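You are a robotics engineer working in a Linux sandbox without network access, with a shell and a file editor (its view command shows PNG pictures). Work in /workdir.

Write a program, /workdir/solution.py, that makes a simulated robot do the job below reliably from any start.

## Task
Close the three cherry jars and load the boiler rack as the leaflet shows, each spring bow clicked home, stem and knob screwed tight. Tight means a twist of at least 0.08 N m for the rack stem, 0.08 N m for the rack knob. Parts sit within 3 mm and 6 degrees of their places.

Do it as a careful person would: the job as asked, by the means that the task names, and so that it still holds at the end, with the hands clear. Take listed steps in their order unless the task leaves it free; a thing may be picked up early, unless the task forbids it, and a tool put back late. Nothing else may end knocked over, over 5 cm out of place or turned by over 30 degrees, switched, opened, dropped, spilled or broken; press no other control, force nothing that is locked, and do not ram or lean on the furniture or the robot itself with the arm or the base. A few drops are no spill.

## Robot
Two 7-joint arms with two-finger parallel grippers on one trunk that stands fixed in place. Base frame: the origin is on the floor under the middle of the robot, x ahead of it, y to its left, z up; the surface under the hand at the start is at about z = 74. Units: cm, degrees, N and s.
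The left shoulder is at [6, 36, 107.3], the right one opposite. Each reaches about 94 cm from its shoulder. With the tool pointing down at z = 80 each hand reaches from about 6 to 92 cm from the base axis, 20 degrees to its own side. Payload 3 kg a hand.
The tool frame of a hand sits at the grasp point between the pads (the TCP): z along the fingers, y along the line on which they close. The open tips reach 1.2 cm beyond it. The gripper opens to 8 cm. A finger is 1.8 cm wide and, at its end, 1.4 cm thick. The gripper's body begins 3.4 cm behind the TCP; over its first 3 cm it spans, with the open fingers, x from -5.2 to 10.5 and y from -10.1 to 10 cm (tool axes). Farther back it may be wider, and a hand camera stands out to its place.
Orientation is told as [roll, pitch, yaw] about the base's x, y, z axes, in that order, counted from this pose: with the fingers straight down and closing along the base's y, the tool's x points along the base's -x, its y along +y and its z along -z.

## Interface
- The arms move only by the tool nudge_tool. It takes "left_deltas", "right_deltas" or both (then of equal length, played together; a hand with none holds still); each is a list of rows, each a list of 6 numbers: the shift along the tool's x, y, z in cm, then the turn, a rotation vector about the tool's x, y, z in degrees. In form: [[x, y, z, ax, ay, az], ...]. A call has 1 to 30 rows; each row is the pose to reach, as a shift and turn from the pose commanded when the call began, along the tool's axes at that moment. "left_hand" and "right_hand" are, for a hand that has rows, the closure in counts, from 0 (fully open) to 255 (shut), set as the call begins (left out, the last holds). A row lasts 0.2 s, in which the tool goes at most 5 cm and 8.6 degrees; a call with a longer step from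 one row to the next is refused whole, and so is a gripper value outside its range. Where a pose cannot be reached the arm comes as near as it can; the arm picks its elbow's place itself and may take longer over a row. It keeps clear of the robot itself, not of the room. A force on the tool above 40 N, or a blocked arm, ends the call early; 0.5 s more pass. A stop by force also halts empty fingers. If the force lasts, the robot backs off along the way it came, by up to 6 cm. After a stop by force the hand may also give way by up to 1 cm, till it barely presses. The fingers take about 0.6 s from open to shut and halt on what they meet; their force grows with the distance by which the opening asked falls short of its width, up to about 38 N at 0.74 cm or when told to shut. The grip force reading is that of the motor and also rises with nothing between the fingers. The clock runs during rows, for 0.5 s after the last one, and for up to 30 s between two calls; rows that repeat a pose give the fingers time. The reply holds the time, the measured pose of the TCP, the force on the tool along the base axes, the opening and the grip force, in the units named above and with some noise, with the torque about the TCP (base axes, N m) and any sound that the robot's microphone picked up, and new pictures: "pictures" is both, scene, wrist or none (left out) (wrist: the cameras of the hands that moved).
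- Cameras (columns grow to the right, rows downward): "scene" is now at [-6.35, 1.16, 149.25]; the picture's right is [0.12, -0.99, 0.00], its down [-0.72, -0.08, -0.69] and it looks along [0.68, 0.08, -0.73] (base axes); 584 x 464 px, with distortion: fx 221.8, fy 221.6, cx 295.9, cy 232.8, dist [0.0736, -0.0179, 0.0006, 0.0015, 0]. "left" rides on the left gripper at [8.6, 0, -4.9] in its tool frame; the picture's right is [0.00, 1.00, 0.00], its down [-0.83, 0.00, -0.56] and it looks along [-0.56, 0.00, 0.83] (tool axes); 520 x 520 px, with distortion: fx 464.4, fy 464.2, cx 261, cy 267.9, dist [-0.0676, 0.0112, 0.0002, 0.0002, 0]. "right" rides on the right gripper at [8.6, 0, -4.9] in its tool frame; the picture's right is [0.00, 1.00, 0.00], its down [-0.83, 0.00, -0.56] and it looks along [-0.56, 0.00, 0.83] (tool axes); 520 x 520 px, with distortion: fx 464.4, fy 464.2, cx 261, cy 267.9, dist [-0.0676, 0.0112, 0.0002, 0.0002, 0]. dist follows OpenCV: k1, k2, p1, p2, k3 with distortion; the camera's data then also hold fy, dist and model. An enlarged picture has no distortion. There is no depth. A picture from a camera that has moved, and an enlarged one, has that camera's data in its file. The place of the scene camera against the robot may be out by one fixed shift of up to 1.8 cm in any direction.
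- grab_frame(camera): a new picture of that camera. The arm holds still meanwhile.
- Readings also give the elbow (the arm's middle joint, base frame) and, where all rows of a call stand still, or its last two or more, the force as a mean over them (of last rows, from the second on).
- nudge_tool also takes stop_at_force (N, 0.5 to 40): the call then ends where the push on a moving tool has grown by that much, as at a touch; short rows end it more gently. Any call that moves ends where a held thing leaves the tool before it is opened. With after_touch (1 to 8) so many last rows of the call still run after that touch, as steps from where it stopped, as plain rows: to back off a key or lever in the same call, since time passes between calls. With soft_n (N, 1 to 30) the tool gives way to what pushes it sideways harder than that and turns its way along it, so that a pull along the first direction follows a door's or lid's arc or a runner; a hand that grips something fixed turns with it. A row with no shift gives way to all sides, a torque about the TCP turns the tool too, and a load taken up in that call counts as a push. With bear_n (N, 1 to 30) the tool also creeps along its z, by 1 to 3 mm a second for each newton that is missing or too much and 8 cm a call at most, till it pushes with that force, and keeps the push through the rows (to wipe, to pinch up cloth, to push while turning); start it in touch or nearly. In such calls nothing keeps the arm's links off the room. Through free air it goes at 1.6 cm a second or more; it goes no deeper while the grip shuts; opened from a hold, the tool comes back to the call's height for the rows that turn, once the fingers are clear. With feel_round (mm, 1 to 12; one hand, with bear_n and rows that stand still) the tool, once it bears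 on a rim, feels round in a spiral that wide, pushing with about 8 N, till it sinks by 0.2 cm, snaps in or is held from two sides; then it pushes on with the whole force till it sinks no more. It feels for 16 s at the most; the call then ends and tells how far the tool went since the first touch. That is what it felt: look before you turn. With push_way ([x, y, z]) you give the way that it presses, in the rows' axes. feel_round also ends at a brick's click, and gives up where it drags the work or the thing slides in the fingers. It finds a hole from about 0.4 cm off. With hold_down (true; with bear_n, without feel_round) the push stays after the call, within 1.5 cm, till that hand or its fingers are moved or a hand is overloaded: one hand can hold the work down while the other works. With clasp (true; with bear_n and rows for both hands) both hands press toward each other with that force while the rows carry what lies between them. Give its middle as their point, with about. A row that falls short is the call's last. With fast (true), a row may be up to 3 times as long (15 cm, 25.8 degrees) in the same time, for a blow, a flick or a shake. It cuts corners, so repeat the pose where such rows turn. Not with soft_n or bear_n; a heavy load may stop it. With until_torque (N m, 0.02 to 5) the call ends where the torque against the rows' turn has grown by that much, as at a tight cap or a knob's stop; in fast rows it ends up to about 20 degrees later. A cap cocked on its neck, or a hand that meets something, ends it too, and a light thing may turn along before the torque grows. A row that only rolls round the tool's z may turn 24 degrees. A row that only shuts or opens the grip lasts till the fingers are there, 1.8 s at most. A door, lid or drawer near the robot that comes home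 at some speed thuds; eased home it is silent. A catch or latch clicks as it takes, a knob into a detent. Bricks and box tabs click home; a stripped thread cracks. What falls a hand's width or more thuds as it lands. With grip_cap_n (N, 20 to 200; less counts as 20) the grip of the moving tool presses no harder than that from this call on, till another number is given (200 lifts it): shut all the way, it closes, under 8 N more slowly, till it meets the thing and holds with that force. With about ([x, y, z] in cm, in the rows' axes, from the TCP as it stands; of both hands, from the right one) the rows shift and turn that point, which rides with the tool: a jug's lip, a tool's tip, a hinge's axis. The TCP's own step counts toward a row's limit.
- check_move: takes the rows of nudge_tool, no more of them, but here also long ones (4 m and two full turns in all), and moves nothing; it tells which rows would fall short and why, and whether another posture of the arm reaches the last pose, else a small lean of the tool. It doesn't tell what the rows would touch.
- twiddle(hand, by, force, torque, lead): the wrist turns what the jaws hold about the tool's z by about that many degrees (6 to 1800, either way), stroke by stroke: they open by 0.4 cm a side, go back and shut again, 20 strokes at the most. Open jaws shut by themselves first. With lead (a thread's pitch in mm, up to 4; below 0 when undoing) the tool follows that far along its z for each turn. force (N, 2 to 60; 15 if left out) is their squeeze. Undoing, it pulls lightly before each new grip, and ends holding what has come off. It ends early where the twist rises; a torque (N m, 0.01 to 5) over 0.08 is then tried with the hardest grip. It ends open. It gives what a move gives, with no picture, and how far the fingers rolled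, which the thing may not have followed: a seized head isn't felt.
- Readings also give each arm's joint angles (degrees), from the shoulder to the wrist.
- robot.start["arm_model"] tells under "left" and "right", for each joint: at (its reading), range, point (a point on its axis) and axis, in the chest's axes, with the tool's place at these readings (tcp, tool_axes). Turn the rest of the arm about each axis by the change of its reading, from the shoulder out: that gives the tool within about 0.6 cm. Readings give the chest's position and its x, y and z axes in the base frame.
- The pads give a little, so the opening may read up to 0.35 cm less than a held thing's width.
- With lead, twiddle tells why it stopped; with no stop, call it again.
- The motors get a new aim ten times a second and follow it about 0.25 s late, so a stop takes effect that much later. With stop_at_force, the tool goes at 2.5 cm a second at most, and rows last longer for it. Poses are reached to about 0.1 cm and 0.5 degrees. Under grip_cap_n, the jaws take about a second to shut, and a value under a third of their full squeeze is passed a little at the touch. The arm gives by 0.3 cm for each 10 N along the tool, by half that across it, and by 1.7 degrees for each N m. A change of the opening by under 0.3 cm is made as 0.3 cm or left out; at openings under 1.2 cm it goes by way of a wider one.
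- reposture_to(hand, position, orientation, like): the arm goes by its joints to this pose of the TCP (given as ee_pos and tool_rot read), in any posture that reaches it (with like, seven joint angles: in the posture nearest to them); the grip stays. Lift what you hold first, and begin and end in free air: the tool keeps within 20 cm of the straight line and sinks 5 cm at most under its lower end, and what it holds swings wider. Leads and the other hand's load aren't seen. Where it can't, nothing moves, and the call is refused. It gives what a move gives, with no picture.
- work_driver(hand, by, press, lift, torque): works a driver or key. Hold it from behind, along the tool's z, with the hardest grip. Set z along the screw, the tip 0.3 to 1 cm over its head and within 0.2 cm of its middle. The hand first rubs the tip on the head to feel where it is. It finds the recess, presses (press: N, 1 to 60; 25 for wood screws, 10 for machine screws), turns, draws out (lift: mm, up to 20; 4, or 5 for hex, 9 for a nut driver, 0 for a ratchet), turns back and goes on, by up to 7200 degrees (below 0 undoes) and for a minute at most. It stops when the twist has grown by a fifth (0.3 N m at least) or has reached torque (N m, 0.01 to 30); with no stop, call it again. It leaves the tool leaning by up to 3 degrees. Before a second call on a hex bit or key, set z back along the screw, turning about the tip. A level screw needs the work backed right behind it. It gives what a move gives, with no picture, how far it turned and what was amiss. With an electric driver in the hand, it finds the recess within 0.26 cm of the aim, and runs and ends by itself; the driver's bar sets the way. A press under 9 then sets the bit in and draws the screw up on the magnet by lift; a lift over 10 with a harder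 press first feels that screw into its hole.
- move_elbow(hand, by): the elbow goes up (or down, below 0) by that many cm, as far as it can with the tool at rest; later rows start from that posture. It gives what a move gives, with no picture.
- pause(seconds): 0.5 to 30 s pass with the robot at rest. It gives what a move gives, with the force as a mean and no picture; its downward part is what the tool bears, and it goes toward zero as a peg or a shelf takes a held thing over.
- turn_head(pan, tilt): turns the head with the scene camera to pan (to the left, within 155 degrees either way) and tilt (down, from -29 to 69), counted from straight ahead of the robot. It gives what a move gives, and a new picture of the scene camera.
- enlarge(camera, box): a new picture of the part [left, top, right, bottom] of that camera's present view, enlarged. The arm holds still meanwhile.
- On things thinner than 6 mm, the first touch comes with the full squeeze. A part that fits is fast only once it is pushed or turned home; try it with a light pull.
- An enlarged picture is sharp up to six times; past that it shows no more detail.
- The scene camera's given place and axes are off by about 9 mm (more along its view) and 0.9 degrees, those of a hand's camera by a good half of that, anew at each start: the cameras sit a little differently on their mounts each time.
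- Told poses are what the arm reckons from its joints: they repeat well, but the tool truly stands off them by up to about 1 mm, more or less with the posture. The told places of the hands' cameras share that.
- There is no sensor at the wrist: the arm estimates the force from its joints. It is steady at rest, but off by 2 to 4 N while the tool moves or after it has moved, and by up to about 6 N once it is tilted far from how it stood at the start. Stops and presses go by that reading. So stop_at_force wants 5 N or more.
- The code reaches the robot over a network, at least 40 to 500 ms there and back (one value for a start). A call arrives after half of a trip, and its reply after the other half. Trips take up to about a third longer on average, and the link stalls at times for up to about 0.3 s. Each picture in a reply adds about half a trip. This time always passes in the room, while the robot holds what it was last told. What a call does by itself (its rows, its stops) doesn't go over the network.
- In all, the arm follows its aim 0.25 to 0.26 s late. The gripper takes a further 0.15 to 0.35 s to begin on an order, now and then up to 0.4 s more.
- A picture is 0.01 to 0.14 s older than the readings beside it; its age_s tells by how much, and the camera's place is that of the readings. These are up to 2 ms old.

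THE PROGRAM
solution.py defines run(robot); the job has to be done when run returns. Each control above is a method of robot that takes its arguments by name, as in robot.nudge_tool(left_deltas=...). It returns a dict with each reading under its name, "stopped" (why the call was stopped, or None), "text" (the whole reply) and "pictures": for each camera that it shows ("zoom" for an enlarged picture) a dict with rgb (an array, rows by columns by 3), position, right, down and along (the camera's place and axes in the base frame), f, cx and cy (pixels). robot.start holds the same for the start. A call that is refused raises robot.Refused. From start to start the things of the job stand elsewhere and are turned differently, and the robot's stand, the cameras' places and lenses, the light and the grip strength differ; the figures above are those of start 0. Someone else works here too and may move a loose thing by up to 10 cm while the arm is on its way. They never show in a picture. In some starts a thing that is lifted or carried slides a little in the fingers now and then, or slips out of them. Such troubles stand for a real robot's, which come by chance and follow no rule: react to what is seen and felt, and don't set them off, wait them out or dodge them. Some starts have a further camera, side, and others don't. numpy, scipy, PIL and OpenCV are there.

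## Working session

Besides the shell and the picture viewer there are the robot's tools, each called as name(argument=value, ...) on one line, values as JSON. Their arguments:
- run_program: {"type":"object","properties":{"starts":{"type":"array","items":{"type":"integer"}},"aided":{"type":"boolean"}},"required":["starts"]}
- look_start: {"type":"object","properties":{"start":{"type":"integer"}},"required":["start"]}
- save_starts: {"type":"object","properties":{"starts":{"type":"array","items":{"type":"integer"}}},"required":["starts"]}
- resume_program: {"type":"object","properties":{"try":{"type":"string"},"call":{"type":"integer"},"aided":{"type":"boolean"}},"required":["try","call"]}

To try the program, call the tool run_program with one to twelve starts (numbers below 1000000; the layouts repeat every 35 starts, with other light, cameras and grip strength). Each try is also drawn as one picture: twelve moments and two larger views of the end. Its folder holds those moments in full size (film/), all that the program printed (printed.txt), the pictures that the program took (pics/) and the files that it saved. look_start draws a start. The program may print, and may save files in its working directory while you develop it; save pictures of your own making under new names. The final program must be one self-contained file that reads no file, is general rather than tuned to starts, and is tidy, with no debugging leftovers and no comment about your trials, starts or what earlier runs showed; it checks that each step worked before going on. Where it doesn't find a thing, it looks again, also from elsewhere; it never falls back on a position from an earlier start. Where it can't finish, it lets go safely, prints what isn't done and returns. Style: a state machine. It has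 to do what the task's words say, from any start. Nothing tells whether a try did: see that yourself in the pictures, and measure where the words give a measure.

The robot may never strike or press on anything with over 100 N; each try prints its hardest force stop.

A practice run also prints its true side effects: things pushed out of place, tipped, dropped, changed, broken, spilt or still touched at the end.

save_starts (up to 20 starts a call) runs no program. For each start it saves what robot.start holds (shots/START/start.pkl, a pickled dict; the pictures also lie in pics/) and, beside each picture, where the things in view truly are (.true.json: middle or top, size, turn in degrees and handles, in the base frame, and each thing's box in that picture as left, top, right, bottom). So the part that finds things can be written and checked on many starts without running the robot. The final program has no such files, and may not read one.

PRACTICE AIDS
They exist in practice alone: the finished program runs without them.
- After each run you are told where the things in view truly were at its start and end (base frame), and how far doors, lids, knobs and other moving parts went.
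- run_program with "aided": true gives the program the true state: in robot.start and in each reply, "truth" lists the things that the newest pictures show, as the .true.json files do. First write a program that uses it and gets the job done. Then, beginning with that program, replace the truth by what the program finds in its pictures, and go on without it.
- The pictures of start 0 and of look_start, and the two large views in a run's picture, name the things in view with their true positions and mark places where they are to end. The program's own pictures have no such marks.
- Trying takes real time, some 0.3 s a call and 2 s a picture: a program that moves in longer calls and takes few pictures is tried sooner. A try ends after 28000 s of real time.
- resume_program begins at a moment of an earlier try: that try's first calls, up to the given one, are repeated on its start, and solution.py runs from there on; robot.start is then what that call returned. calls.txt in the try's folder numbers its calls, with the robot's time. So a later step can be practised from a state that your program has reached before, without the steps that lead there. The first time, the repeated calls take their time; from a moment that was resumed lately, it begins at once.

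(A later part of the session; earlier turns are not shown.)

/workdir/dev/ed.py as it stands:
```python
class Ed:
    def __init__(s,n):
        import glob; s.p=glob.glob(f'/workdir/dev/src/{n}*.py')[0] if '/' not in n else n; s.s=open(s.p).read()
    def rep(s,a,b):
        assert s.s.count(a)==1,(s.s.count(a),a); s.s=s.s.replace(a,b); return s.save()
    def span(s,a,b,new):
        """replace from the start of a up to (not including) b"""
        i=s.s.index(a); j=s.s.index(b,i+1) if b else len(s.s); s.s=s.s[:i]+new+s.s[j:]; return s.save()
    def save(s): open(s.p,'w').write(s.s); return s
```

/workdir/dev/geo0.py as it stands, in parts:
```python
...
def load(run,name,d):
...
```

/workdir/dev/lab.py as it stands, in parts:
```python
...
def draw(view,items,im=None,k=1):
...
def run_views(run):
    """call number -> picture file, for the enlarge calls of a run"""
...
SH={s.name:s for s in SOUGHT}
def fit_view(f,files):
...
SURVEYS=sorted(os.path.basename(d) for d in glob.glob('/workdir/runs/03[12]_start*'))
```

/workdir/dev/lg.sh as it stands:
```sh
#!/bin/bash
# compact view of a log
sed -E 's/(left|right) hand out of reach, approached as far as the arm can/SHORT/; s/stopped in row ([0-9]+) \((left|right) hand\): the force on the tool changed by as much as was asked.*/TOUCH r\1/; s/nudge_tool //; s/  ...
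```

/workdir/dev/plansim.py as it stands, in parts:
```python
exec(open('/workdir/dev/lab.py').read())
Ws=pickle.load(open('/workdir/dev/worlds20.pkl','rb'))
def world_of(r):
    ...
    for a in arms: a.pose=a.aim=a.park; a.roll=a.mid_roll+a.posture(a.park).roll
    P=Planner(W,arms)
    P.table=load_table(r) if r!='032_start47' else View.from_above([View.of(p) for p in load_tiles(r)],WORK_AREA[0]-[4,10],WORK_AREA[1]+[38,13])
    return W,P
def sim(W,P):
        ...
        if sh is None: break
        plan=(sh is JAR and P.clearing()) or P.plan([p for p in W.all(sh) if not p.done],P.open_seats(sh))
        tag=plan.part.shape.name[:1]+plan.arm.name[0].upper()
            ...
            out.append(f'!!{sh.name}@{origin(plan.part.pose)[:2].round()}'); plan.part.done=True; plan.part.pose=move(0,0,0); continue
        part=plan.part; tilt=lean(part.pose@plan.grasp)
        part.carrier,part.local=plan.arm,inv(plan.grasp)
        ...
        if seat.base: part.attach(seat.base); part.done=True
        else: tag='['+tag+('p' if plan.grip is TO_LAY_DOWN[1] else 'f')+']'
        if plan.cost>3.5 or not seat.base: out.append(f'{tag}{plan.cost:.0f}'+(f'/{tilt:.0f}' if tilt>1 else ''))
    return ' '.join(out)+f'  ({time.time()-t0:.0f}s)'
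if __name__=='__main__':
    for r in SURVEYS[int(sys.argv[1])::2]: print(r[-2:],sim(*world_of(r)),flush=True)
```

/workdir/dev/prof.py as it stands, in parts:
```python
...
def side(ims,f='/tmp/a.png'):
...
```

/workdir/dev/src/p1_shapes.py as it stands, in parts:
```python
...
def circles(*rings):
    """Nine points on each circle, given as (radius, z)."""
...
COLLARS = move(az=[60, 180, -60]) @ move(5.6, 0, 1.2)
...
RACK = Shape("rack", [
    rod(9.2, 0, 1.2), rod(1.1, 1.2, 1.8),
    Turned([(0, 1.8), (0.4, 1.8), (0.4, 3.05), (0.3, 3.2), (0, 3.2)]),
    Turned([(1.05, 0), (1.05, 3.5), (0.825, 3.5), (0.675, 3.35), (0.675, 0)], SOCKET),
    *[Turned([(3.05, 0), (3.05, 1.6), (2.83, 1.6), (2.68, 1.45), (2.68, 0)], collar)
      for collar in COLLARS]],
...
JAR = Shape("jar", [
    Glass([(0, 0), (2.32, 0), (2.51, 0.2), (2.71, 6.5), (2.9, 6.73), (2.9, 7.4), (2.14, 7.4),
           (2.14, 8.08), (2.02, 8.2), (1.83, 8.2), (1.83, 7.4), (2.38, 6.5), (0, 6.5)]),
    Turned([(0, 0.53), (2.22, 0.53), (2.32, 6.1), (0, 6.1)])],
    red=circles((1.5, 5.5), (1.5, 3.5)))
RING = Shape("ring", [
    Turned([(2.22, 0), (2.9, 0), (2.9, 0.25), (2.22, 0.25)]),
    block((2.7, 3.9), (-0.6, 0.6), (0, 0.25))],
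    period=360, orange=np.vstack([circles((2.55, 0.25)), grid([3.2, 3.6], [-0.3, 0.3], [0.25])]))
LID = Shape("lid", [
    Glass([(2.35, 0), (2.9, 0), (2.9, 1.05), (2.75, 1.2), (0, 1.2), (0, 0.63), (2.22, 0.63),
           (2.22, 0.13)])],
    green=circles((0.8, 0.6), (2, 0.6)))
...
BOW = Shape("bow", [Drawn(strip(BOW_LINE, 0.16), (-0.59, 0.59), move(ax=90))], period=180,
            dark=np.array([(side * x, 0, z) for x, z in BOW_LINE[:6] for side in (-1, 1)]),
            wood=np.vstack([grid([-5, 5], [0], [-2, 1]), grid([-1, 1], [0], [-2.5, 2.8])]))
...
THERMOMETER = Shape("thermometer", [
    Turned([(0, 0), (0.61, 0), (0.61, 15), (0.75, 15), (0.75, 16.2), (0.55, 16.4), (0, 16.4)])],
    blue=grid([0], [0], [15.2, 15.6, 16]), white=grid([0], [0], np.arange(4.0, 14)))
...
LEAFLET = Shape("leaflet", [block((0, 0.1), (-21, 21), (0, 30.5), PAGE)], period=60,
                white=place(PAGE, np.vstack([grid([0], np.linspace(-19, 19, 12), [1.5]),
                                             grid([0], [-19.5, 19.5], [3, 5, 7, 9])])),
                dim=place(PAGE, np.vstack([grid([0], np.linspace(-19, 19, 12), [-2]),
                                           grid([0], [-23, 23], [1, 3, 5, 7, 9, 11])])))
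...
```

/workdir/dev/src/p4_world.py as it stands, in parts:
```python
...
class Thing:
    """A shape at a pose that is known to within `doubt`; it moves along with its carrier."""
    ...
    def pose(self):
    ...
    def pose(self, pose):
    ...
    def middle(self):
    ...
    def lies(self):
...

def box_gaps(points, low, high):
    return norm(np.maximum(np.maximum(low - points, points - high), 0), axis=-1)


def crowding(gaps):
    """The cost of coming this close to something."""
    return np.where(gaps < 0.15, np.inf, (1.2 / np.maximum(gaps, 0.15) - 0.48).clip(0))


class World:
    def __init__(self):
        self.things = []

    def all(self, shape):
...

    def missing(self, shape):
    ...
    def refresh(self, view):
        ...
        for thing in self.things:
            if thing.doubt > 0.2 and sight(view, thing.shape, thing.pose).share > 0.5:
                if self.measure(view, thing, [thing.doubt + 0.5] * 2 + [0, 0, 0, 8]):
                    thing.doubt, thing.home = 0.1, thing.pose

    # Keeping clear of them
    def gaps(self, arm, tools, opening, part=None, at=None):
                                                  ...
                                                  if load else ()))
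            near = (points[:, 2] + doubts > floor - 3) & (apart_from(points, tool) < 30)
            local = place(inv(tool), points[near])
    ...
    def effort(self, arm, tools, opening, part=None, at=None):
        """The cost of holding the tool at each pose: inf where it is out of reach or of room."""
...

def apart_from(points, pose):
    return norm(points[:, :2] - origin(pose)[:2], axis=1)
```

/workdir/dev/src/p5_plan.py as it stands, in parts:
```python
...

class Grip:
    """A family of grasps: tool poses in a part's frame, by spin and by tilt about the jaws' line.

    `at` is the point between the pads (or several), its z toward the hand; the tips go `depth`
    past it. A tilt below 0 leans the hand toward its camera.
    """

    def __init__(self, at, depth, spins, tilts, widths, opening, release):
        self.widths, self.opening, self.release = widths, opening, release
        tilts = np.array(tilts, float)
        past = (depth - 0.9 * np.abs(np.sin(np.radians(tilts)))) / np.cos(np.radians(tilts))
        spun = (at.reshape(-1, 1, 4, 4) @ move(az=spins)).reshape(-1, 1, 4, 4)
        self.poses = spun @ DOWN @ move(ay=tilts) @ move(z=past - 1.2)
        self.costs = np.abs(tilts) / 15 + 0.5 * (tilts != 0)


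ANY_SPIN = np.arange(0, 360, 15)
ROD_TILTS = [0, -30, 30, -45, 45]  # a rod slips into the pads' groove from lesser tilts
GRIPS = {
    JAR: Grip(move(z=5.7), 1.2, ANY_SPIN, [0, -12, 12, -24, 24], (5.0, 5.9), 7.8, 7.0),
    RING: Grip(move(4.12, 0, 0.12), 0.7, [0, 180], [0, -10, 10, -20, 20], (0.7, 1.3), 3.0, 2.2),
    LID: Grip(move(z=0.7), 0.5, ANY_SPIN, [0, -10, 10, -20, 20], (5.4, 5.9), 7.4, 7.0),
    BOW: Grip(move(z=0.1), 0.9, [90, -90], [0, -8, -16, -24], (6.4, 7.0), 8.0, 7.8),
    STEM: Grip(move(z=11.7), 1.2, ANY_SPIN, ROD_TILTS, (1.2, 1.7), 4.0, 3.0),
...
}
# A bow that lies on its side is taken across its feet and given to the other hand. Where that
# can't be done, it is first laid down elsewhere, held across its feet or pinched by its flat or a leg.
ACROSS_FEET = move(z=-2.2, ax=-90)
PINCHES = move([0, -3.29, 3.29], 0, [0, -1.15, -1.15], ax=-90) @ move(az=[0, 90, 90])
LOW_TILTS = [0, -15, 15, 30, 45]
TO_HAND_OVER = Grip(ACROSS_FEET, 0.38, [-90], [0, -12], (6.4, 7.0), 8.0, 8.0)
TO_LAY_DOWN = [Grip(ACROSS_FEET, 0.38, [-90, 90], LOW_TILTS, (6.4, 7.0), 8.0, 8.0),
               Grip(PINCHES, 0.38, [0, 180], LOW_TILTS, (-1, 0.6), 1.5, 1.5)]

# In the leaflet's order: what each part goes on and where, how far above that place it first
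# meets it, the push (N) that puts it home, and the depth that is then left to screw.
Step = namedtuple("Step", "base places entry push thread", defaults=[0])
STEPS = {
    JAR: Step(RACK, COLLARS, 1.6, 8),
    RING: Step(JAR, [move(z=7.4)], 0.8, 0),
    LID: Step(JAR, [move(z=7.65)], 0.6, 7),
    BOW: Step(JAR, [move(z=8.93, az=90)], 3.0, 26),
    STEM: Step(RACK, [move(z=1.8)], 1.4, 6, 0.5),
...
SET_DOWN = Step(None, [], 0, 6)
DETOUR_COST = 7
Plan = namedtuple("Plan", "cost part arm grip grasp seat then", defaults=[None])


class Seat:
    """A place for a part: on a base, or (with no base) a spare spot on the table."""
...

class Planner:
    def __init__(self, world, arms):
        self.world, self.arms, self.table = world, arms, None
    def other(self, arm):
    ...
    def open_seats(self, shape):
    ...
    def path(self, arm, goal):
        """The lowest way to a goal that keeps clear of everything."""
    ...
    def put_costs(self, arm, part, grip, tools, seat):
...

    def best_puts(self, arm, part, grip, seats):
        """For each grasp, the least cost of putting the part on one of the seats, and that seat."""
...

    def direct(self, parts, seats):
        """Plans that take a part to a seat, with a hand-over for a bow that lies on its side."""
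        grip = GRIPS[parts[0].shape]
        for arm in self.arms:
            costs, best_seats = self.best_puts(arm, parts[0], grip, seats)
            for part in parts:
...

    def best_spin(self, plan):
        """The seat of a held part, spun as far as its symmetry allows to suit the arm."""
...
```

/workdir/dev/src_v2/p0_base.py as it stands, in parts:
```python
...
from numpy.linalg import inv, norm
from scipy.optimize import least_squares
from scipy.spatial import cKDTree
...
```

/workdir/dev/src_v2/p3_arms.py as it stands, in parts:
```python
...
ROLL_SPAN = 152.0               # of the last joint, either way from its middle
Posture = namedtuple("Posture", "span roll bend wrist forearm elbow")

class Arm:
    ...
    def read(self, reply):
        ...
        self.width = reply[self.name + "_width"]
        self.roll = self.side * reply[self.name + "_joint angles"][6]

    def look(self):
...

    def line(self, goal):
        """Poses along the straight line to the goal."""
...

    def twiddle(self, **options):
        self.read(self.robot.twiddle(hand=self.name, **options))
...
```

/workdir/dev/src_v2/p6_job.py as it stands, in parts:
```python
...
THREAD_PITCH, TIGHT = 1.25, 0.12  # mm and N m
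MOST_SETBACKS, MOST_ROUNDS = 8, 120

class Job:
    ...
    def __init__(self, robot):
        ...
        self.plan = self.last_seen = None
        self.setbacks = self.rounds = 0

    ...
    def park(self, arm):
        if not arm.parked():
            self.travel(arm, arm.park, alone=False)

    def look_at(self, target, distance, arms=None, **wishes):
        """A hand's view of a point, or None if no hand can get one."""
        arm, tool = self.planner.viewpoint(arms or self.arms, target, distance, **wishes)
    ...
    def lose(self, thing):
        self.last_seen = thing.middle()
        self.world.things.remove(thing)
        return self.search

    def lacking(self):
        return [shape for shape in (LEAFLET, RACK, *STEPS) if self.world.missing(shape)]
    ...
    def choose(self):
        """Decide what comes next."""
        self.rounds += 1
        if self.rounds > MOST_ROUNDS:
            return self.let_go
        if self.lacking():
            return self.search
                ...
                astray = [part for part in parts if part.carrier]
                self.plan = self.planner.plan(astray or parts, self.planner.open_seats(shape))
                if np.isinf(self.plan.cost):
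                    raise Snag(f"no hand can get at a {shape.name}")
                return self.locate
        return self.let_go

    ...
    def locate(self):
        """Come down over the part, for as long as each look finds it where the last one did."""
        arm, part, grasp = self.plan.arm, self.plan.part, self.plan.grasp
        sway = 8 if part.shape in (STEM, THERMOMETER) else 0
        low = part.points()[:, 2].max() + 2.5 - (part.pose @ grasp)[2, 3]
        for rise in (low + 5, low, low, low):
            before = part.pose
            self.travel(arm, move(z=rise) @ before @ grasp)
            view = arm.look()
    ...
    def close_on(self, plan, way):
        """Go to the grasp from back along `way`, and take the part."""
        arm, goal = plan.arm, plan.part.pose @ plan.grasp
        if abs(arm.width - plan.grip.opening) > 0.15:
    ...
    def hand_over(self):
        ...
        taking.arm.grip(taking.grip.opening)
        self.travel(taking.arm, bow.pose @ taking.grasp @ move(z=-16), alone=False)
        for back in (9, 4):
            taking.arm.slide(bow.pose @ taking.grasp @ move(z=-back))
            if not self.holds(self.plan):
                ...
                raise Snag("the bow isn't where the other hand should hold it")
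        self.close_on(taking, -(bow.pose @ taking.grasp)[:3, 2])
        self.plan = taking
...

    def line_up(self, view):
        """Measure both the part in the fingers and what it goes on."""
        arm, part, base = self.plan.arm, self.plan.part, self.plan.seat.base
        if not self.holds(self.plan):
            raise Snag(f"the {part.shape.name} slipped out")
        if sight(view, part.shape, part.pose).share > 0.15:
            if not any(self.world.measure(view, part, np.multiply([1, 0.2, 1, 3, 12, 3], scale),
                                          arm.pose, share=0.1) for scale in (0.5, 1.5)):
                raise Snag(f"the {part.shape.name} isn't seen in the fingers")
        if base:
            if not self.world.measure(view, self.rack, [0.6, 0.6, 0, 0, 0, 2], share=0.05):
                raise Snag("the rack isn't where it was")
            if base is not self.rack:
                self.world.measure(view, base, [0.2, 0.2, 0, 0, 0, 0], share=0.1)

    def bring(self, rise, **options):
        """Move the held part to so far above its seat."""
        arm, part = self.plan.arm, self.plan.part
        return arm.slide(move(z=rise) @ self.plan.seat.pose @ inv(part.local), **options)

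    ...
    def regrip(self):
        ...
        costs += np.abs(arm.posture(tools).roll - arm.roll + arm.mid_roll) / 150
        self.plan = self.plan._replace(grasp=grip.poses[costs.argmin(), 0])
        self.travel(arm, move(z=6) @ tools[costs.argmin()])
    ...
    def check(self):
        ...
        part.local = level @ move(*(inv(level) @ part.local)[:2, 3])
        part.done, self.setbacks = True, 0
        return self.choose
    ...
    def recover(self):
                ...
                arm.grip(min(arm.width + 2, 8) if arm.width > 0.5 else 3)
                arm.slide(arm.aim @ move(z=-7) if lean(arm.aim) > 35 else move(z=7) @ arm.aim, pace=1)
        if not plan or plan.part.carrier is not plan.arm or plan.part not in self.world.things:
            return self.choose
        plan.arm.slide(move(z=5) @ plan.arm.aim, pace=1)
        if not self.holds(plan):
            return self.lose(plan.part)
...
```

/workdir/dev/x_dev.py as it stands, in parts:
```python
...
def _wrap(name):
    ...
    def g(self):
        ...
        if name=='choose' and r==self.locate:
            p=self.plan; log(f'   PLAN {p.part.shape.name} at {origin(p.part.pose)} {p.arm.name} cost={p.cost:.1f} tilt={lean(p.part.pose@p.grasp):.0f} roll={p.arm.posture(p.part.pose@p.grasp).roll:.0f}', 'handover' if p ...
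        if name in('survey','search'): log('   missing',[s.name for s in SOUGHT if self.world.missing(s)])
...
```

```bash
cd /workdir; cat > /tmp/e2.py <<'E'
import sys; sys.path.insert(0,'/workdir/dev')
from ed import Ed
Ed('p0').rep("from scipy.optimize import least_squares","from scipy.optimize import least_squares, linear_sum_assignment")
e=Ed('p5')
e.span("class Grip:","ANY_SPIN =",'''class Grip:
    """A family of grasps: tool poses in a part's frame, by spin and by tilt about the jaws' line.

    `at` is the point between the pads (or several), its z toward the hand; the tips go `depth`
    past it. A tilt below 0 leans the hand toward its camera. With `skews` the hand also comes in
    askew (`entries`), and the part turns square to the pads (`poses`) as they close.
    """

    def __init__(self, at, depth, spins, tilts, widths, opening, release, skews=np.eye(4)):
        self.widths, self.opening, self.release = widths, opening, release
        tilts = np.array(tilts, float)
        past = (depth - 0.9 * np.abs(np.sin(np.radians(tilts)))) / np.cos(np.radians(tilts))
        spun = (at.reshape(-1, 1, 4, 4) @ move(az=spins)).reshape(-1, 1, 1, 4, 4)
        skews = skews.reshape(-1, 1, 4, 4)
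        self.entries, self.poses = (
            (spun @ turns @ DOWN @ move(ay=tilts) @ move(z=past - 1.2)).reshape(-1, len(tilts), 4, 4)
            for turns in (skews, np.broadcast_to(np.eye(4), skews.shape)))
        askew = norm(steps_of(inv(self.poses) @ self.entries)[..., 3:], axis=-1)
        self.costs = np.abs(tilts) / 15 + 0.5 * (tilts != 0) + askew / 8


''')
e.span("# A bow that lies on its side is taken","\n# In the leaflet's order",'''# A bow that lies on its side is taken across its feet and given to the other hand. Where that
# can't be done, it is pinched by its strip and first laid down elsewhere.
TO_HAND_OVER = Grip(move(z=-2.2, ax=-90), 0.38, [-90], [0, -12], (6.4, 7.0), 8.0, 8.0)
PINCH = Grip(move([0, 0.85, -0.85, 3.29, -3.29], 0.6, [0, 0.17, 0.17, -1.15, -1.15], ax=-90)
             @ move(az=[0, -22, 22, -87, 87]), 0.7, [0, 180], np.arange(-18, 43, 6), (-1, 0.6),
             1.5, 1.5, skews=move(0, 0, 0, *grid([0, -7, 7], [0], [0, -9, 9]).T))
''')
e.rep('''DETOUR_COST = 7
Plan = namedtuple("Plan", "cost part arm grip grasp seat then", defaults=[None])
''','''DETOUR_COST = 4


class Plan(namedtuple("Plan", "cost part arm grip index seat then", defaults=[None])):
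    """An arm takes a part with one grasp of a grip, to a seat or `then` to the other hand."""

    @property
    def grasp(self):
        return self.grip.poses[self.index]

    @property
    def entry(self):
        return self.part.pose @ self.grip.entries[self.index]
''')
e.span("    def best_puts(self","    def best_spin",'''    def best_pick(self, arm, part, grip, later=0):
        """The least cost of picking a part, with the later costs of each grasp, and that grasp."""
        tools, costs = (part.pose @ grip.entries).reshape(-1, 4, 4), (grip.costs + later).ravel()
        least, best = costs + arm.strain(tools), (np.inf, 0)
        for some in np.array_split(least.argsort(), len(tools) // 20 + 1):
            if least[some[0]] < best[0]:
                efforts = self.world.effort(arm, tools[some], grip.opening, part, part.pose)
                best = min(best, *zip(costs[some] + efforts, some))
        return best[0], np.unravel_index(best[1], grip.costs.shape)

    def straight(self, arm, part, seat, put_costs):
        """The plan that takes a part to a seat, with a hand-over for a bow that lies on its side."""
        grip = GRIPS[part.shape]
        if part.shape is not BOW or not part.lies():
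            cost, index = self.best_pick(arm, part, grip, put_costs)
            return Plan(cost + 0.7 * arm.parked(), part, arm, grip, index, seat)
        costs = (put_costs + grip.costs)[0]
        taking = Plan(costs.min(), part, arm, grip, (0, costs.argmin()), seat)
        cost, index = self.best_pick(self.other(arm), part, TO_HAND_OVER, taking.cost)
        return Plan(cost, part, self.other(arm), TO_HAND_OVER, index, None, taking)

    def direct(self, parts):
        """The best plan for each of some like parts (rows) and each open seat (columns)."""
        shape, columns = parts[0].shape, []
        for seat in self.open_seats(shape):
            tools = seat.pose @ GRIPS[shape].poses
            puts = [self.put_costs(arm, parts[0], GRIPS[shape], tools, seat) for arm in self.arms]
            # A ring held the other way round is hard to see; the other parts can be put at any spin.
            puts = [costs + [[0], [3]] if shape is RING else costs.min(0, keepdims=True)
                    for costs in puts]
            columns.append([cheapest(self.straight(arm, part, seat, costs)
                                     for arm, costs in zip(self.arms, puts)) for part in parts])
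        return list(zip(*columns))

    def ahead(self):
        """A planner for the table as it will be once the jars stand in the rack."""
        jars = [Thing(JAR, pose, 0.1) for pose in self.world.all(RACK)[0].pose @ COLLARS]
        lids = [Thing(LID, jar.pose @ STEPS[LID].places[0], 0.1) for jar in jars]
        others = [thing for thing in self.world.things if thing.shape not in (JAR, RING, LID)]
        return Planner(World(jars + lids + others), self.arms)

    def spare_poses(self, part):
        """Poses in which a part may rest on the roomiest bare places of the table."""
        spots = move(*grid(np.arange(36, 69, 4), np.arange(-44, 45, 4)).T, TABLE_Z)
        bare = colour_match(self.table, {"wood": circles((1, 0), (3, 0), (6, 0))}, spots) > 0.7
        points = np.vstack([thing.points()[:, :2] for thing in self.world.things if thing is not part])
        room = cKDTree(points).query(origin(spots)[:, :2])[0]
        merit, poses = np.minimum(room, 13) - 0.08 * np.abs(spots[:, 1, 3]) - 20 * ~bare, []
        rests = move(z=0.6, az=np.arange(0, 360, 45)) @ move(ax=90) if part.lies() else [np.eye(4)]
        for _ in range(4):
            poses += list(spots[merit.argmax()] @ rests)
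            merit[apart(spots, poses[-1]) < 14] -= 10
        return poses

    def detour(self, part, later):
        """The plan that lays a part down where the planner `later` can take it more easily."""
        grip = PINCH if part.lies() else GRIPS[part.shape]
        ghosts = [Thing(part.shape, pose, 0.1) for pose in self.spare_poses(part)]
        costs = DETOUR_COST + np.array([cheapest(row).cost for row in later.direct(ghosts)])
        plans = []
        for arm in self.arms:
            cost, index = self.best_pick(arm, part, grip)
            tools = np.array([ghost.pose for ghost in ghosts]) @ grip.poses[index]
            totals = cost + costs + self.world.effort(arm, tools, grip.release, part, ghosts[0].pose)
            plans.append(Plan(totals.min(), part, arm, grip, index,
                              Seat(None, ghosts[totals.argmin()].pose)))
        return cheapest(plans)

    def share_out(self, parts):
        """A plan for each of some like parts, each to a seat of its own."""
        table = self.direct(parts)
        costs = [[min(plan.cost, 1000) for plan in row] for row in table]
        return [table[row][column] for row, column in zip(*linear_sum_assignment(costs))]

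    def eased(self, plan, later):
        """The plan, or a detour for its part where that comes cheaper."""
        if plan.cost < 2 * DETOUR_COST or not (plan.part.shape in (JAR, LID) or plan.part.lies()):
            return plan
        return cheapest([plan, self.detour(plan.part, later)])

    def plan(self, parts):
        """The next move for some like parts. Bows leave their corners before jars hem them in."""
        if parts[0].shape is JAR and not self.world.missing(BOW):
            later = self.ahead()
            for plan in later.share_out(self.world.all(BOW)):
                eased = self.eased(plan, later)
                if eased is not plan:
                    return eased
        plans = self.share_out(parts)
        if cheapest(plans).cost > 2 * DETOUR_COST:
            plans = [self.eased(plan, self) for plan in plans]
        return cheapest(plans)

''')
e.rep('''class Planner:
''','''def cheapest(plans):
    return min(plans, key=lambda plan: plan.cost)


class Planner:
''')
Ed('p4').rep('''    def __init__(self):
        self.things = []
''','''    def __init__(self, things=()):
        self.things = list(things)
''')
e=Ed('/workdir/dev/plansim.py')
e.rep("(sh is JAR and P.clearing()) or P.plan([p for p in W.all(sh) if not p.done],P.open_seats(sh))","P.plan([p for p in W.all(sh) if not p.done])")
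e.rep("('p' if plan.grip is TO_LAY_DOWN[1] else 'f')+","")
e.rep("tilt=lean(part.pose@plan.grasp)","tilt=lean(plan.entry)")
e.rep("    P=Planner(W,arms)\n","    P=Planner(W,arms)\n    if W.missing(JAR): W.things.append(Thing(JAR,move(45,40,74),.1))\n")
E
python3 /tmp/e2.py
(OMP_NUM_THREADS=1 python3 dev/plansim.py 0 > /tmp/a0 2>&1 &  OMP_NUM_THREADS=1 python3 dev/plansim.py 1 > /tmp/a1 2>&1; wait); cat /tmp/a0 /tmp/a1
```

```text
35 [bR]6 rL4 rL4  (26s)
37 [bR]10/36 [bR]5 rL4 rL4 rR8/10  (31s)
39 rL4 rL5 rR8/20  (25s)
41 rL4 rL4  (25s)
43 rL4 rL4 rR5/10 bR4  (25s)
45 [bR]11/42 rL4 rL4  (33s)
47 rL4 rR5/10 rR5/10 [bR]7/12  (26s)
49 rL4  (32s)
51 [bR]9/10 rL4 rL4 rL4  (29s)
53 [bR]7/12 rL4/10 rR5/10 rR5/10  (24s)
36 [bR]6/7 [bR]7/6 rL4 rL4  (28s)
38 [bR]8/24 [bL]5 rL4 rL4  (35s)
40 [bR]8/7 [bR]8/7 rL4 rL4  (35s)
42 [bR]9/14 [bL]9/18 rL4 rR4 rR4  (28s)
44 [bR]6 rL4 rR4 rR4 tL4/30  (27s)
46 [bR]6 rL4 rR5/10 rR6/10 tL4/30  (32s)
48 [bR]5 rL4 rL4 rL4/10  (26s)
50 [bL]5 rL4 rL5/10  (31s)
52 [bR]7/12 rL4 rR5/10 bR5  (29s)
54 [bR]6 rL4 rL4/10 rR5/10  (26s)
```

```bash
cd /workdir; cat > /tmp/e3.py <<'E'
import sys; sys.path.insert(0,'/workdir/dev')
from ed import Ed
e=Ed('p5')
e.rep('''    def direct(self, parts):
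        """The best plan for each of some like parts (rows) and each open seat (columns)."""
        shape, columns = parts[0].shape, []
        for seat in self.open_seats(shape):
''','''    def direct(self, parts, seats):
        """The best plan for each of some like parts (rows) and each seat (columns)."""
        shape, columns = parts[0].shape, []
        for seat in seats:
''')
e.rep("table = self.direct(parts)","table = self.direct(parts, self.open_seats(parts[0].shape))")
e.rep('''    def detour(self, part, later):
        """The plan that lays a part down where the planner `later` can take it more easily."""
''','''    def detour(self, part, seat, later):
        """The plan that lays a part down where it is easier to take, going by the planner `later`."""
''')
e.rep("np.array([cheapest(row).cost for row in later.direct(ghosts)])","np.array([plan.cost for plan, in later.direct(ghosts, [seat])])")
e.rep("self.detour(plan.part, later)","self.detour(plan.part, (plan.then or plan).seat, later)")
e=Ed('/workdir/dev/plansim.py')
e.span("if __name__","",'''def shove(W,t,rng):
    tree=cKDTree(np.vstack([o.points()[:,:2] for o in W.things if o is not t])); p0=t.pose; mid=t.middle()
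    for _ in range(200):
        a=rng.uniform(0,6.283); d=rng.uniform(6,10); t.pose=move(*(mid+[d*np.cos(a),d*np.sin(a),0]),az=rng.uniform(-20,20))@move(*-mid)@p0
        if tree.query(t.points()[:,:2])[0].min()>1.0: return
    t.pose=p0
if __name__=='__main__':
    for r in SURVEYS[int(sys.argv[1])::2]:
      for k in range(int(sys.argv[2]),int(sys.argv[3])):
        W,P=world_of(r); rng=np.random.default_rng(k*100+int(r[-2:])); tag=''
        if k:
            ts=[W.all(RACK)[0],W.all(JAR)[k%3],W.all(BOW)[k%2]]
            for t in ts: shove(W,t,rng)
            tag=' '.join(str(origin(t.pose)[:2].round().astype(int)) for t in ts)
        print(r[-2:],tag,sim(W,P).replace(' rL4','').replace(' rR4',''),flush=True)
''')
E
python3 /tmp/e3.py
(OMP_NUM_THREADS=1 python3 dev/plansim.py 0 1 3 > /tmp/a0 2>&1 &  OMP_NUM_THREADS=1 python3 dev/plansim.py 1 1 3 > /tmp/a1 2>&1; wait); cat /tmp/a0 /tmp/a1
```

```text
35 [51  2] [48 15] [ 79 -41] [bL]5 bR(meetinf)4/12  (28s)
35 [52  4] [50 44] [ 82 -33] [bL]5 rR5/10 bR(meetinf)10/12  (38s)
37 [52  2] [54 25] [ 63 -45] [bR]10/36 [bR]5 rL5/10 rR9/10  (28s)
37 [54 10] [61 23] [ 92 -25] [bR]12/42 [bR]5 rR8/10  (28s)
39 [67 -4] [77 26] [ 78 -33] rL4 rR9/20 bR7  (24s)
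39 [59 -3] [48 21] [ 63 -48] rL4 rR8/20 bR5  (25s)
Traceback (most recent call last):
  File "/workdir/dev/plansim.py", line 44, in <module>
    print(r[-2:],tag,sim(W,P).replace(' rL4','').replace(' rR4',''),flush=True)
                     ~~~^^^^^
  File "/workdir/dev/plansim.py", line 15, in sim
    plan=P.plan([p for p in W.all(sh) if not p.done])
  File "/workdir/dev/src/p5_plan.py", line 223, in plan
    plans = self.share_out(parts)
  File "/workdir/dev/src/p5_plan.py", line 205, in share_out
    table = self.direct(parts, self.open_seats(parts[0].shape))
  File "/workdir/dev/src/p5_plan.py", line 161, in direct
    puts = [self.put_costs(arm, parts[0], GRIPS[shape], tools, seat) for arm in self.arms]
            ~~~~~~~~~~~~~~^^^^^^^^^^^^^^^^^^^^^^^^^^^^^^^^^^^^^^^^^^
  File "/workdir/dev/src/p5_plan.py", line 132, in put_costs
    costs[fine] += 4 * self.world.hidden(mouth, origin(tools[fine] @ arm.mount), part)
                       ~~~~~~~~~~~~~~~~~^^^^^^^^^^^^^^^^^^^^^^^^^^^^^^^^^^^^^^^^^^^^^^
  File "/workdir/dev/src/p4_world.py", line 194, in hidden
    return hidden.reshape(len(eyes), -1).mean(1)
           ~~~~~~~~~~~~~~^^^^^^^^^^^^^^^
ValueError: cannot reshape array of size 0 into shape (0,newaxis)
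36 [66 11] [57 22] [81  6] [bR]6/7 [bR]8/6 rR9/20 bL(meetinf)6/12  (31s)
36 [65  0] [81 21] [ 60 -35] [bR]5 [bR]8/6 bR(meetinf)5/12  (31s)
38 [50 17] [41 31] [ 83 -19] [bR]7 rL5/10 rR5/10  (29s)
38 [48 18] [37 47] [ 62 -32] [bR]8/24/10  (28s)
Traceback (most recent call last):
  File "/workdir/dev/plansim.py", line 44, in <module>
    print(r[-2:],tag,sim(W,P).replace(' rL4','').replace(' rR4',''),flush=True)
                     ~~~^^^^^
  File "/workdir/dev/plansim.py", line 15, in sim
    plan=P.plan([p for p in W.all(sh) if not p.done])
  File "/workdir/dev/src/p5_plan.py", line 223, in plan
    plans = self.share_out(parts)
  File "/workdir/dev/src/p5_plan.py", line 205, in share_out
    table = self.direct(parts, self.open_seats(parts[0].shape))
  File "/workdir/dev/src/p5_plan.py", line 161, in direct
    puts = [self.put_costs(arm, parts[0], GRIPS[shape], tools, seat) for arm in self.arms]
            ~~~~~~~~~~~~~~^^^^^^^^^^^^^^^^^^^^^^^^^^^^^^^^^^^^^^^^^^
  File "/workdir/dev/src/p5_plan.py", line 132, in put_costs
    costs[fine] += 4 * self.world.hidden(mouth, origin(tools[fine] @ arm.mount), part)
                       ~~~~~~~~~~~~~~~~~^^^^^^^^^^^^^^^^^^^^^^^^^^^^^^^^^^^^^^^^^^^^^^
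  File "/workdir/dev/src/p4_world.py", line 194, in hidden
    return hidden.reshape(len(eyes), -1).mean(1)
           ~~~~~~~~~~~~~~^^^^^^^^^^^^^^^
ValueError: cannot reshape array of size 0 into shape (0,newaxis)
```

```bash
cd /workdir; cat > /tmp/e3.py <<'E'
import sys; sys.path.insert(0,'/workdir/dev')
from ed import Ed
e=Ed('p4')
e.rep("hidden.reshape(len(eyes), -1)","hidden.reshape(-1, len(points))")
e.rep("        costs[(lean(flat) > 50) | (flat[:, 2, 2] > 0)] = np.inf\n","        costs[flat[:, 2, 2] > -0.4] = np.inf\n")
E
python3 /tmp/e3.py; sed -i 's/for r in SURVEYS\[int(sys.argv\[1\])::2\]:/for r in SURVEYS[int(sys.argv[1])::2]:/' dev/plansim.py
(OMP_NUM_THREADS=1 python3 dev/plansim.py 6 1 3 > /tmp/a0 2>&1 &  OMP_NUM_THREADS=1 python3 dev/plansim.py 5 1 3 > /tmp/a1 2>&1; wait); cat /tmp/a0 /tmp/a1
```

```text
41 [57 30] [68 23] [59  7] rL4/10  (20s)
41 [55 29] [57 46] [ 58 -34] rL4 rL5/10  (18s)
43 [46  8] [59 27] [ 68 -21] rL4 rR5/10  (22s)
43 [45  5] [58 26] [ 72 -47] rL4/10 rR5/10  (20s)
45 [53  9] [41 61] [ 78 -11] [bR]11/24 [bR]5 !!ring@[51. -8.]  (29s)
45 [52 17] [37 36] [ 89 -12] [bR]9/14  (23s)
47 [79 -1] [38  5] [ 43 -18] jR5/24 rR5/10 rL6/20 !!ring@[ 59. -38.] lR4/20 lL4/20 [bR]11/12 sL4/30 tL5/30  (13s)
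47 [63 -3] [36 39] [ 92 -27] rL4 rR5/10 rR5/10 [bR]8/24  (21s)
49 [61 -1] [35 12] [ 86 -22] [bR]7/7 [bR]6/10  (29s)
49 [69  8] [39 24] [ 72 -30] [bR]5 [bR]6/10  (32s)
51 [62 15] [79 52] [95 -9] rL4 rL13 !!bow@[95. -9.]  (27s)
51 [60 11] [36 48] [ 68 -34] [bR]9/10  (30s)
53 [64 -7] [76 31] [ 98 -27] rR5/10 rL5/10 rR5/10 !!bow@[ 98. -27.]  (30s)
53 [56  5] [42  8] [ 80 -53] [bR]7/12/10/10 rR5/10  (23s)
40 [66 23] [46 42] [ 85 -23] [bR]8/7 [bR]7 [bL]13/20 rL10/20 [bR]7/24  (24s)
40 [62  9] [74 52] [ 95 -18] [bR]8/7 !!bow@[ 95. -18.]  (30s)
42 [62 12] [85  7] [53 -6] [bR]9/14 [bR]10/36/10  (26s)
42 [62 17] [80 41] [ 95 -32] [bR]10/31 [bL]9/18 rL5/10 rL6/10  (24s)
44 [62  0] [64 29] [ 50 -25] [bR]6 !!ring@[ 65. -14.] tL4/30  (25s)
44 [57  1] [63 40] [73  3] [bL]5 [bR]6 !!ring@[ 65. -14.] tL4/30  (25s)
46 [65 -1] [50 33] [30 -6] [bR]6 rR6/10 rR8/10  (25s)
46 [66 -8] [72 47] [ 97 -34] [bR]14/37 rR5/10 rR5/10 tL4/30  (27s)
48 [79 15] [67 39] [ 89 -28] [bR]7 lL4/20 tL4/30  (19s)
48 [68 21] [75 66] [38 11] [bR]5  (21s)
50 [54  8] [85 29] [ 85 -37] [bR]6 [bL]5  (27s)
50 [66  9] [73 56] [84 -4] [bR]10/18 [bL]6 rL6/10  (33s)
52 [63 14] [33  0] [78 13] [bR]9/30 bR6  (30s)
52 [55  7] [61 25] [ 79 -23] [bR]7/12/10 rR5/10 bR5  (27s)
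54 [35  6] [59 47] [55  3] [bR]6/10 rR5/10  (24s)
54 [35 13] [79 31] [ 76 -40] [bR]8 [bR]6/20 rL5/10 rR5/10  (25s)
```

```bash
cd /workdir; cat > /tmp/e4.py <<'E'
import sys; sys.path.insert(0,'/workdir/dev')
from ed import Ed
e=Ed('p4')
e.span("def box_gaps","class World",'''def box_gaps(points, low, high):
    """How far points lie outside a box; below 0 inside it."""
    beyond = np.maximum(low - points, points - high)
    return norm(beyond.clip(0), axis=-1) + np.minimum(beyond.max(-1), 0)


def crowding(gaps):
    """The cost of coming this close to something. The hand is rounder than its boxes."""
    costs = (1.2 / np.maximum(gaps, 0.15) - 0.48).clip(0) + 40 * (0.15 - gaps).clip(0)
    return np.where(gaps < -0.5, np.inf, costs)


''')
e.rep("(apart_from(points, tool) < 30)","(norm(points - origin(tool), axis=1) < 40)")
e.span("\n\ndef apart_from","","")
e.rep('''            if thing.doubt > 0.2 and sight(view, thing.shape, thing.pose).share > 0.5:
                if self.measure(view, thing, [thing.doubt + 0.5] * 2 + [0, 0, 0, 8]):
                    thing.doubt, thing.home = 0.1, thing.pose
''','''            share = 0.25 if thing.shape is LEAFLET else 0.6
            if thing.doubt > 0.2 and sight(view, thing.shape, thing.pose).share > share:
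                if self.measure(view, thing, [thing.doubt + 1] * 2 + [0, 0, 0, 10], share=0.2):
                    thing.doubt, thing.home = 0.1, thing.pose
''')
e=Ed('p3')
e.rep('''Posture = namedtuple''','''PARK_JOINTS = [-30, -27, -24, 133, -11, 73, 10]
Posture = namedtuple''')
e.rep('''        self.roll = self.side * reply[self.name + "_joint angles"][6]
''','''        self.joints = np.array(reply[self.name + "_joint angles"])
        self.roll = self.side * self.joints[6]
''')
e.rep('''    def twiddle(self''','''    def unwind(self):
        """Go to the parking place by the joints, from high up, which undoes a twisted posture."""
        turn = Rotation.from_matrix((self.park @ DOWN)[:3, :3]).as_euler("xyz", degrees=True)
        self.read(self.robot.reposture_to(hand=self.name, position=origin(self.park).tolist(),
                                          orientation=turn.tolist(), like=PARK_JOINTS))
        self.aim = self.pose

    def twiddle(self''')
e=Ed('p6')
e.rep("MOST_SETBACKS, MOST_ROUNDS = 8, 120","MOST_SETBACKS, MOST_PLANS = 7, 14  # between one part in its place and the next")
e.rep("self.setbacks = self.rounds = 0","self.setbacks = self.plans = 0")
e.rep('''            self.travel(arm, arm.park, alone=False)
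''','''            self.travel(arm, arm.park, alone=False)
            if np.abs(arm.joints - PARK_JOINTS)[:5].max() > 60:
                arm.unwind()
''')
e.rep('''        self.world.things.remove(thing)
        return self.search
''','''        self.world.things.remove(thing)
        self.setbacks += 1
        return self.search if self.setbacks <= MOST_SETBACKS else self.let_go
''')
e.rep('''        self.rounds += 1
        if self.rounds > MOST_ROUNDS:
            return self.let_go
''','')
e.rep('''                self.plan = self.planner.plan(astray or parts, self.planner.open_seats(shape))
                if np.isinf(self.plan.cost):
                    raise Snag(f"no hand can get at a {shape.name}")
                return self.locate
''','''                self.plan, self.plans = self.planner.plan(astray or parts), self.plans + 1
                if np.isinf(self.plan.cost):
                    print(f"No hand can get a {shape.name} to its place.")
                    break
                return self.locate if self.plans <= MOST_PLANS else self.let_go
''')
e.rep('''        arm, part, grasp = self.plan.arm, self.plan.part, self.plan.grasp
        sway''','''        arm, part = self.plan.arm, self.plan.part
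        sway''')
e.rep("(part.pose @ grasp)[2, 3]","self.plan.entry[2, 3]")
e.rep("move(z=rise) @ before @ grasp","move(z=rise) @ self.plan.entry")
e.rep("arm, goal = plan.arm, plan.part.pose @ plan.grasp","arm, goal = plan.arm, plan.entry")
e.rep("self.plan._replace(grasp=grip.poses[costs.argmin(), 0])","self.plan._replace(index=(costs.argmin(), 0))")
e.rep("bow.pose @ taking.grasp @ move(z=-16)","taking.entry @ move(z=-16)").rep("bow.pose @ taking.grasp @ move(z=-back)","taking.entry @ move(z=-back)").rep("-(bow.pose @ taking.grasp)[:3, 2]","-taking.entry[:3, 2]")
e.rep("part.done, self.setbacks = True, 0","part.done, self.setbacks, self.plans = True, 0, 0")
e.rep('''        for _ in range(4):
            self.line_up(arm.look())
''','''        for _ in range(4):
            if not self.line_up(arm.look()):
                arm.grip(self.plan.grip.opening)
                return self.lose(part)
''')
e.span("    def line_up","        if base:",'''    def line_up(self, view):
        """Measure both the part in the fingers and what it goes on. False if it isn't there."""
        arm, part, base = self.plan.arm, self.plan.part, self.plan.seat.base
        if not self.holds(self.plan):
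            return False
        if sight(view, part.shape, part.pose).share > 0.15:
            spans = [0.8, 0.2, 0.5, 8, 12, 8] if self.plan.grip is PINCH else [0.5, 0.1, 0.5, 1.5, 6, 1.5]
            if not any(self.world.measure(view, part, np.multiply(spans, scale), arm.pose, share=0.1)
                       for scale in (1, 3)):
                if self.plan.grip is PINCH:
                    return False
                raise Snag(f"the {part.shape.name} isn't seen in the fingers")
''')
e.rep('''                self.world.measure(view, base, [0.2, 0.2, 0, 0, 0, 0], share=0.1)
''','''                self.world.measure(view, base, [0.2, 0.2, 0, 0, 0, 0], share=0.1)
        return True
''')
e.rep('''                arm.slide(arm.aim @ move(z=-7) if lean(arm.aim) > 35 else move(z=7) @ arm.aim, pace=1)
''','''                arm.slide(arm.aim @ move(z=-7) if lean(arm.aim) > 35 else arm.lifted(7), pace=1)
''')
e.rep("plan.arm.slide(move(z=5) @ plan.arm.aim, pace=1)\n        if not self.holds","plan.arm.slide(plan.arm.lifted(5), pace=1)\n        if not self.holds")
Ed('p3').rep('''    def line(self, goal):''','''    def lifted(self, rise):
        """The pose that much higher up, or as far up as the arm reaches."""
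        poses = move(z=np.linspace(0, min(rise, max(self.park[2, 3] - self.aim[2, 3], 0)), 8)) @ self.aim
        return poses[np.argmax(np.append(self.posture(poses[1:]).span, np.inf) > FARTHEST)]

    def line(self, goal):''')
Ed('/workdir/dev/x_dev.py').rep("tilt={lean(p.part.pose@p.grasp):.0f} roll={p.arm.posture(p.part.pose@p.grasp).roll:.0f}'","tilt={lean(p.entry):.0f} roll={p.arm.posture(p.entry).roll:.0f} i={int(p.index[0])}'")
E
python3 /tmp/e4.py; grep -n "thermometer" runs/030_start6/log.txt | dev/lg.sh | tail -22
```

```text
38: [52] thermometer ok sup=.62 sh=.56 mv[-.4 .68 -0.] err=[-.44 -.45 0.] tilt=.0/0
336: PLAN thermometer at [76.06 49.55 76.] left cost=.6 tilt=0 roll=34 
338: [438] thermometer ok sup=.77/.80 sh=.86 mv[.01 .34 .02] err=[-.24 -.02 .01] tilt=1.5/0
339: [440] thermometer ok sup=.83/.84 sh=.84 mv[-.01 .12 .01] err=[-.26 .03 .03] tilt=1.3/0
342: [448] held thermometer ok sup=.65/.72 sh=.75 mv[-.15 -.06 .04] err=[.18 .08 0.] tilt=.4/2
344: [451] held thermometer ok sup=.69/.69 sh=.75 mv[.36 .02 .01] err=[.37 .05 .02] tilt=1.5/1
346: [454] held thermometer ok sup=.64/.71 sh=.75 mv[-.17 0. -.04] err=[.26 .11 .02] tilt=1.0/3
348: [457] held thermometer ok sup=.66/.72 sh=.75 mv[-.18 -.02 .05] err=[.2 .11 .01] tilt=.2/1
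353:!! insert: the thermometer didn't go home
356: [464] held thermometer ok sup=.65/.74 sh=.74 mv[-.07 .06 -.02] err=[.21 .1 -.02] tilt=.1/1
358: [467] held thermometer ok sup=.68/.70 sh=.75 mv[.31 .03 -.02] err=[.37 .08 -.02] tilt=1.0/1
360: [470] held thermometer ok sup=.74/.62W sh=.74 mv[-.71 -.09 .21] err=[.13 .04 .19] tilt=3.0/2
362: [473] held thermometer ok sup=.74/.74 sh=.74 mv[-.05 -.01 .01] err=[.11 .1 .22] tilt=.3/1
369: [480] thermometer ok sup=.80/.81 sh=.83 mv[.02 .04 .01] err=[.01 -.03 .01] tilt=.2/0
```

```bash
cd /workdir; cat > /tmp/th.py <<'E'
exec(open('/workdir/dev/lab.py').read())
r='030_start6'; F=pickle.load(open(f'/workdir/runs/{r}/fits.pkl','rb')); files=run_views(r); ims=[]
for f in F:
    if f.get('shape')=='thermometer' and f['n'] in (440,451,457,473):
        v=fit_view(f,files); t=[t for t in f['truth'] if 'thermo' in t['name']][0]; print(t)
        ims.append(draw(v,[(THERMOMETER,f['pose'],[(SH[n],p) for n,p in f['screens']])],k=2)[200:1040,300:760])
cv2.imwrite('/tmp/w.png',np.hstack(ims))
E
python3 /tmp/th.py
```

```text
{'name': 'boiler thermometer', 'centre': [76.5, 50.0, 84.2], 'size': [1.5, 1.5, 16.4], 'yaw': -91.0, 'tilt': 0, 'foot_top_z': [76.0, 92.4]}
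{'name': 'boiler thermometer', 'centre': [59.2, 18.4, 87.7], 'size': [1.5, 1.5, 16.4], 'yaw': 95.0, 'tilt': 1, 'foot_top_z': [79.5, 95.9]}
{'name': 'boiler thermometer', 'centre': [59.0, 18.3, 87.8], 'size': [1.5, 1.5, 16.4], 'yaw': 95.0, 'tilt': 1, 'foot_top_z': [79.6, 96.0]}
{'name': 'boiler thermometer', 'centre': [59.2, 18.3, 87.5], 'size': [1.5, 1.5, 16.4], 'yaw': 94.0, 'tilt': 1, 'foot_top_z': [79.3, 95.7]}
```

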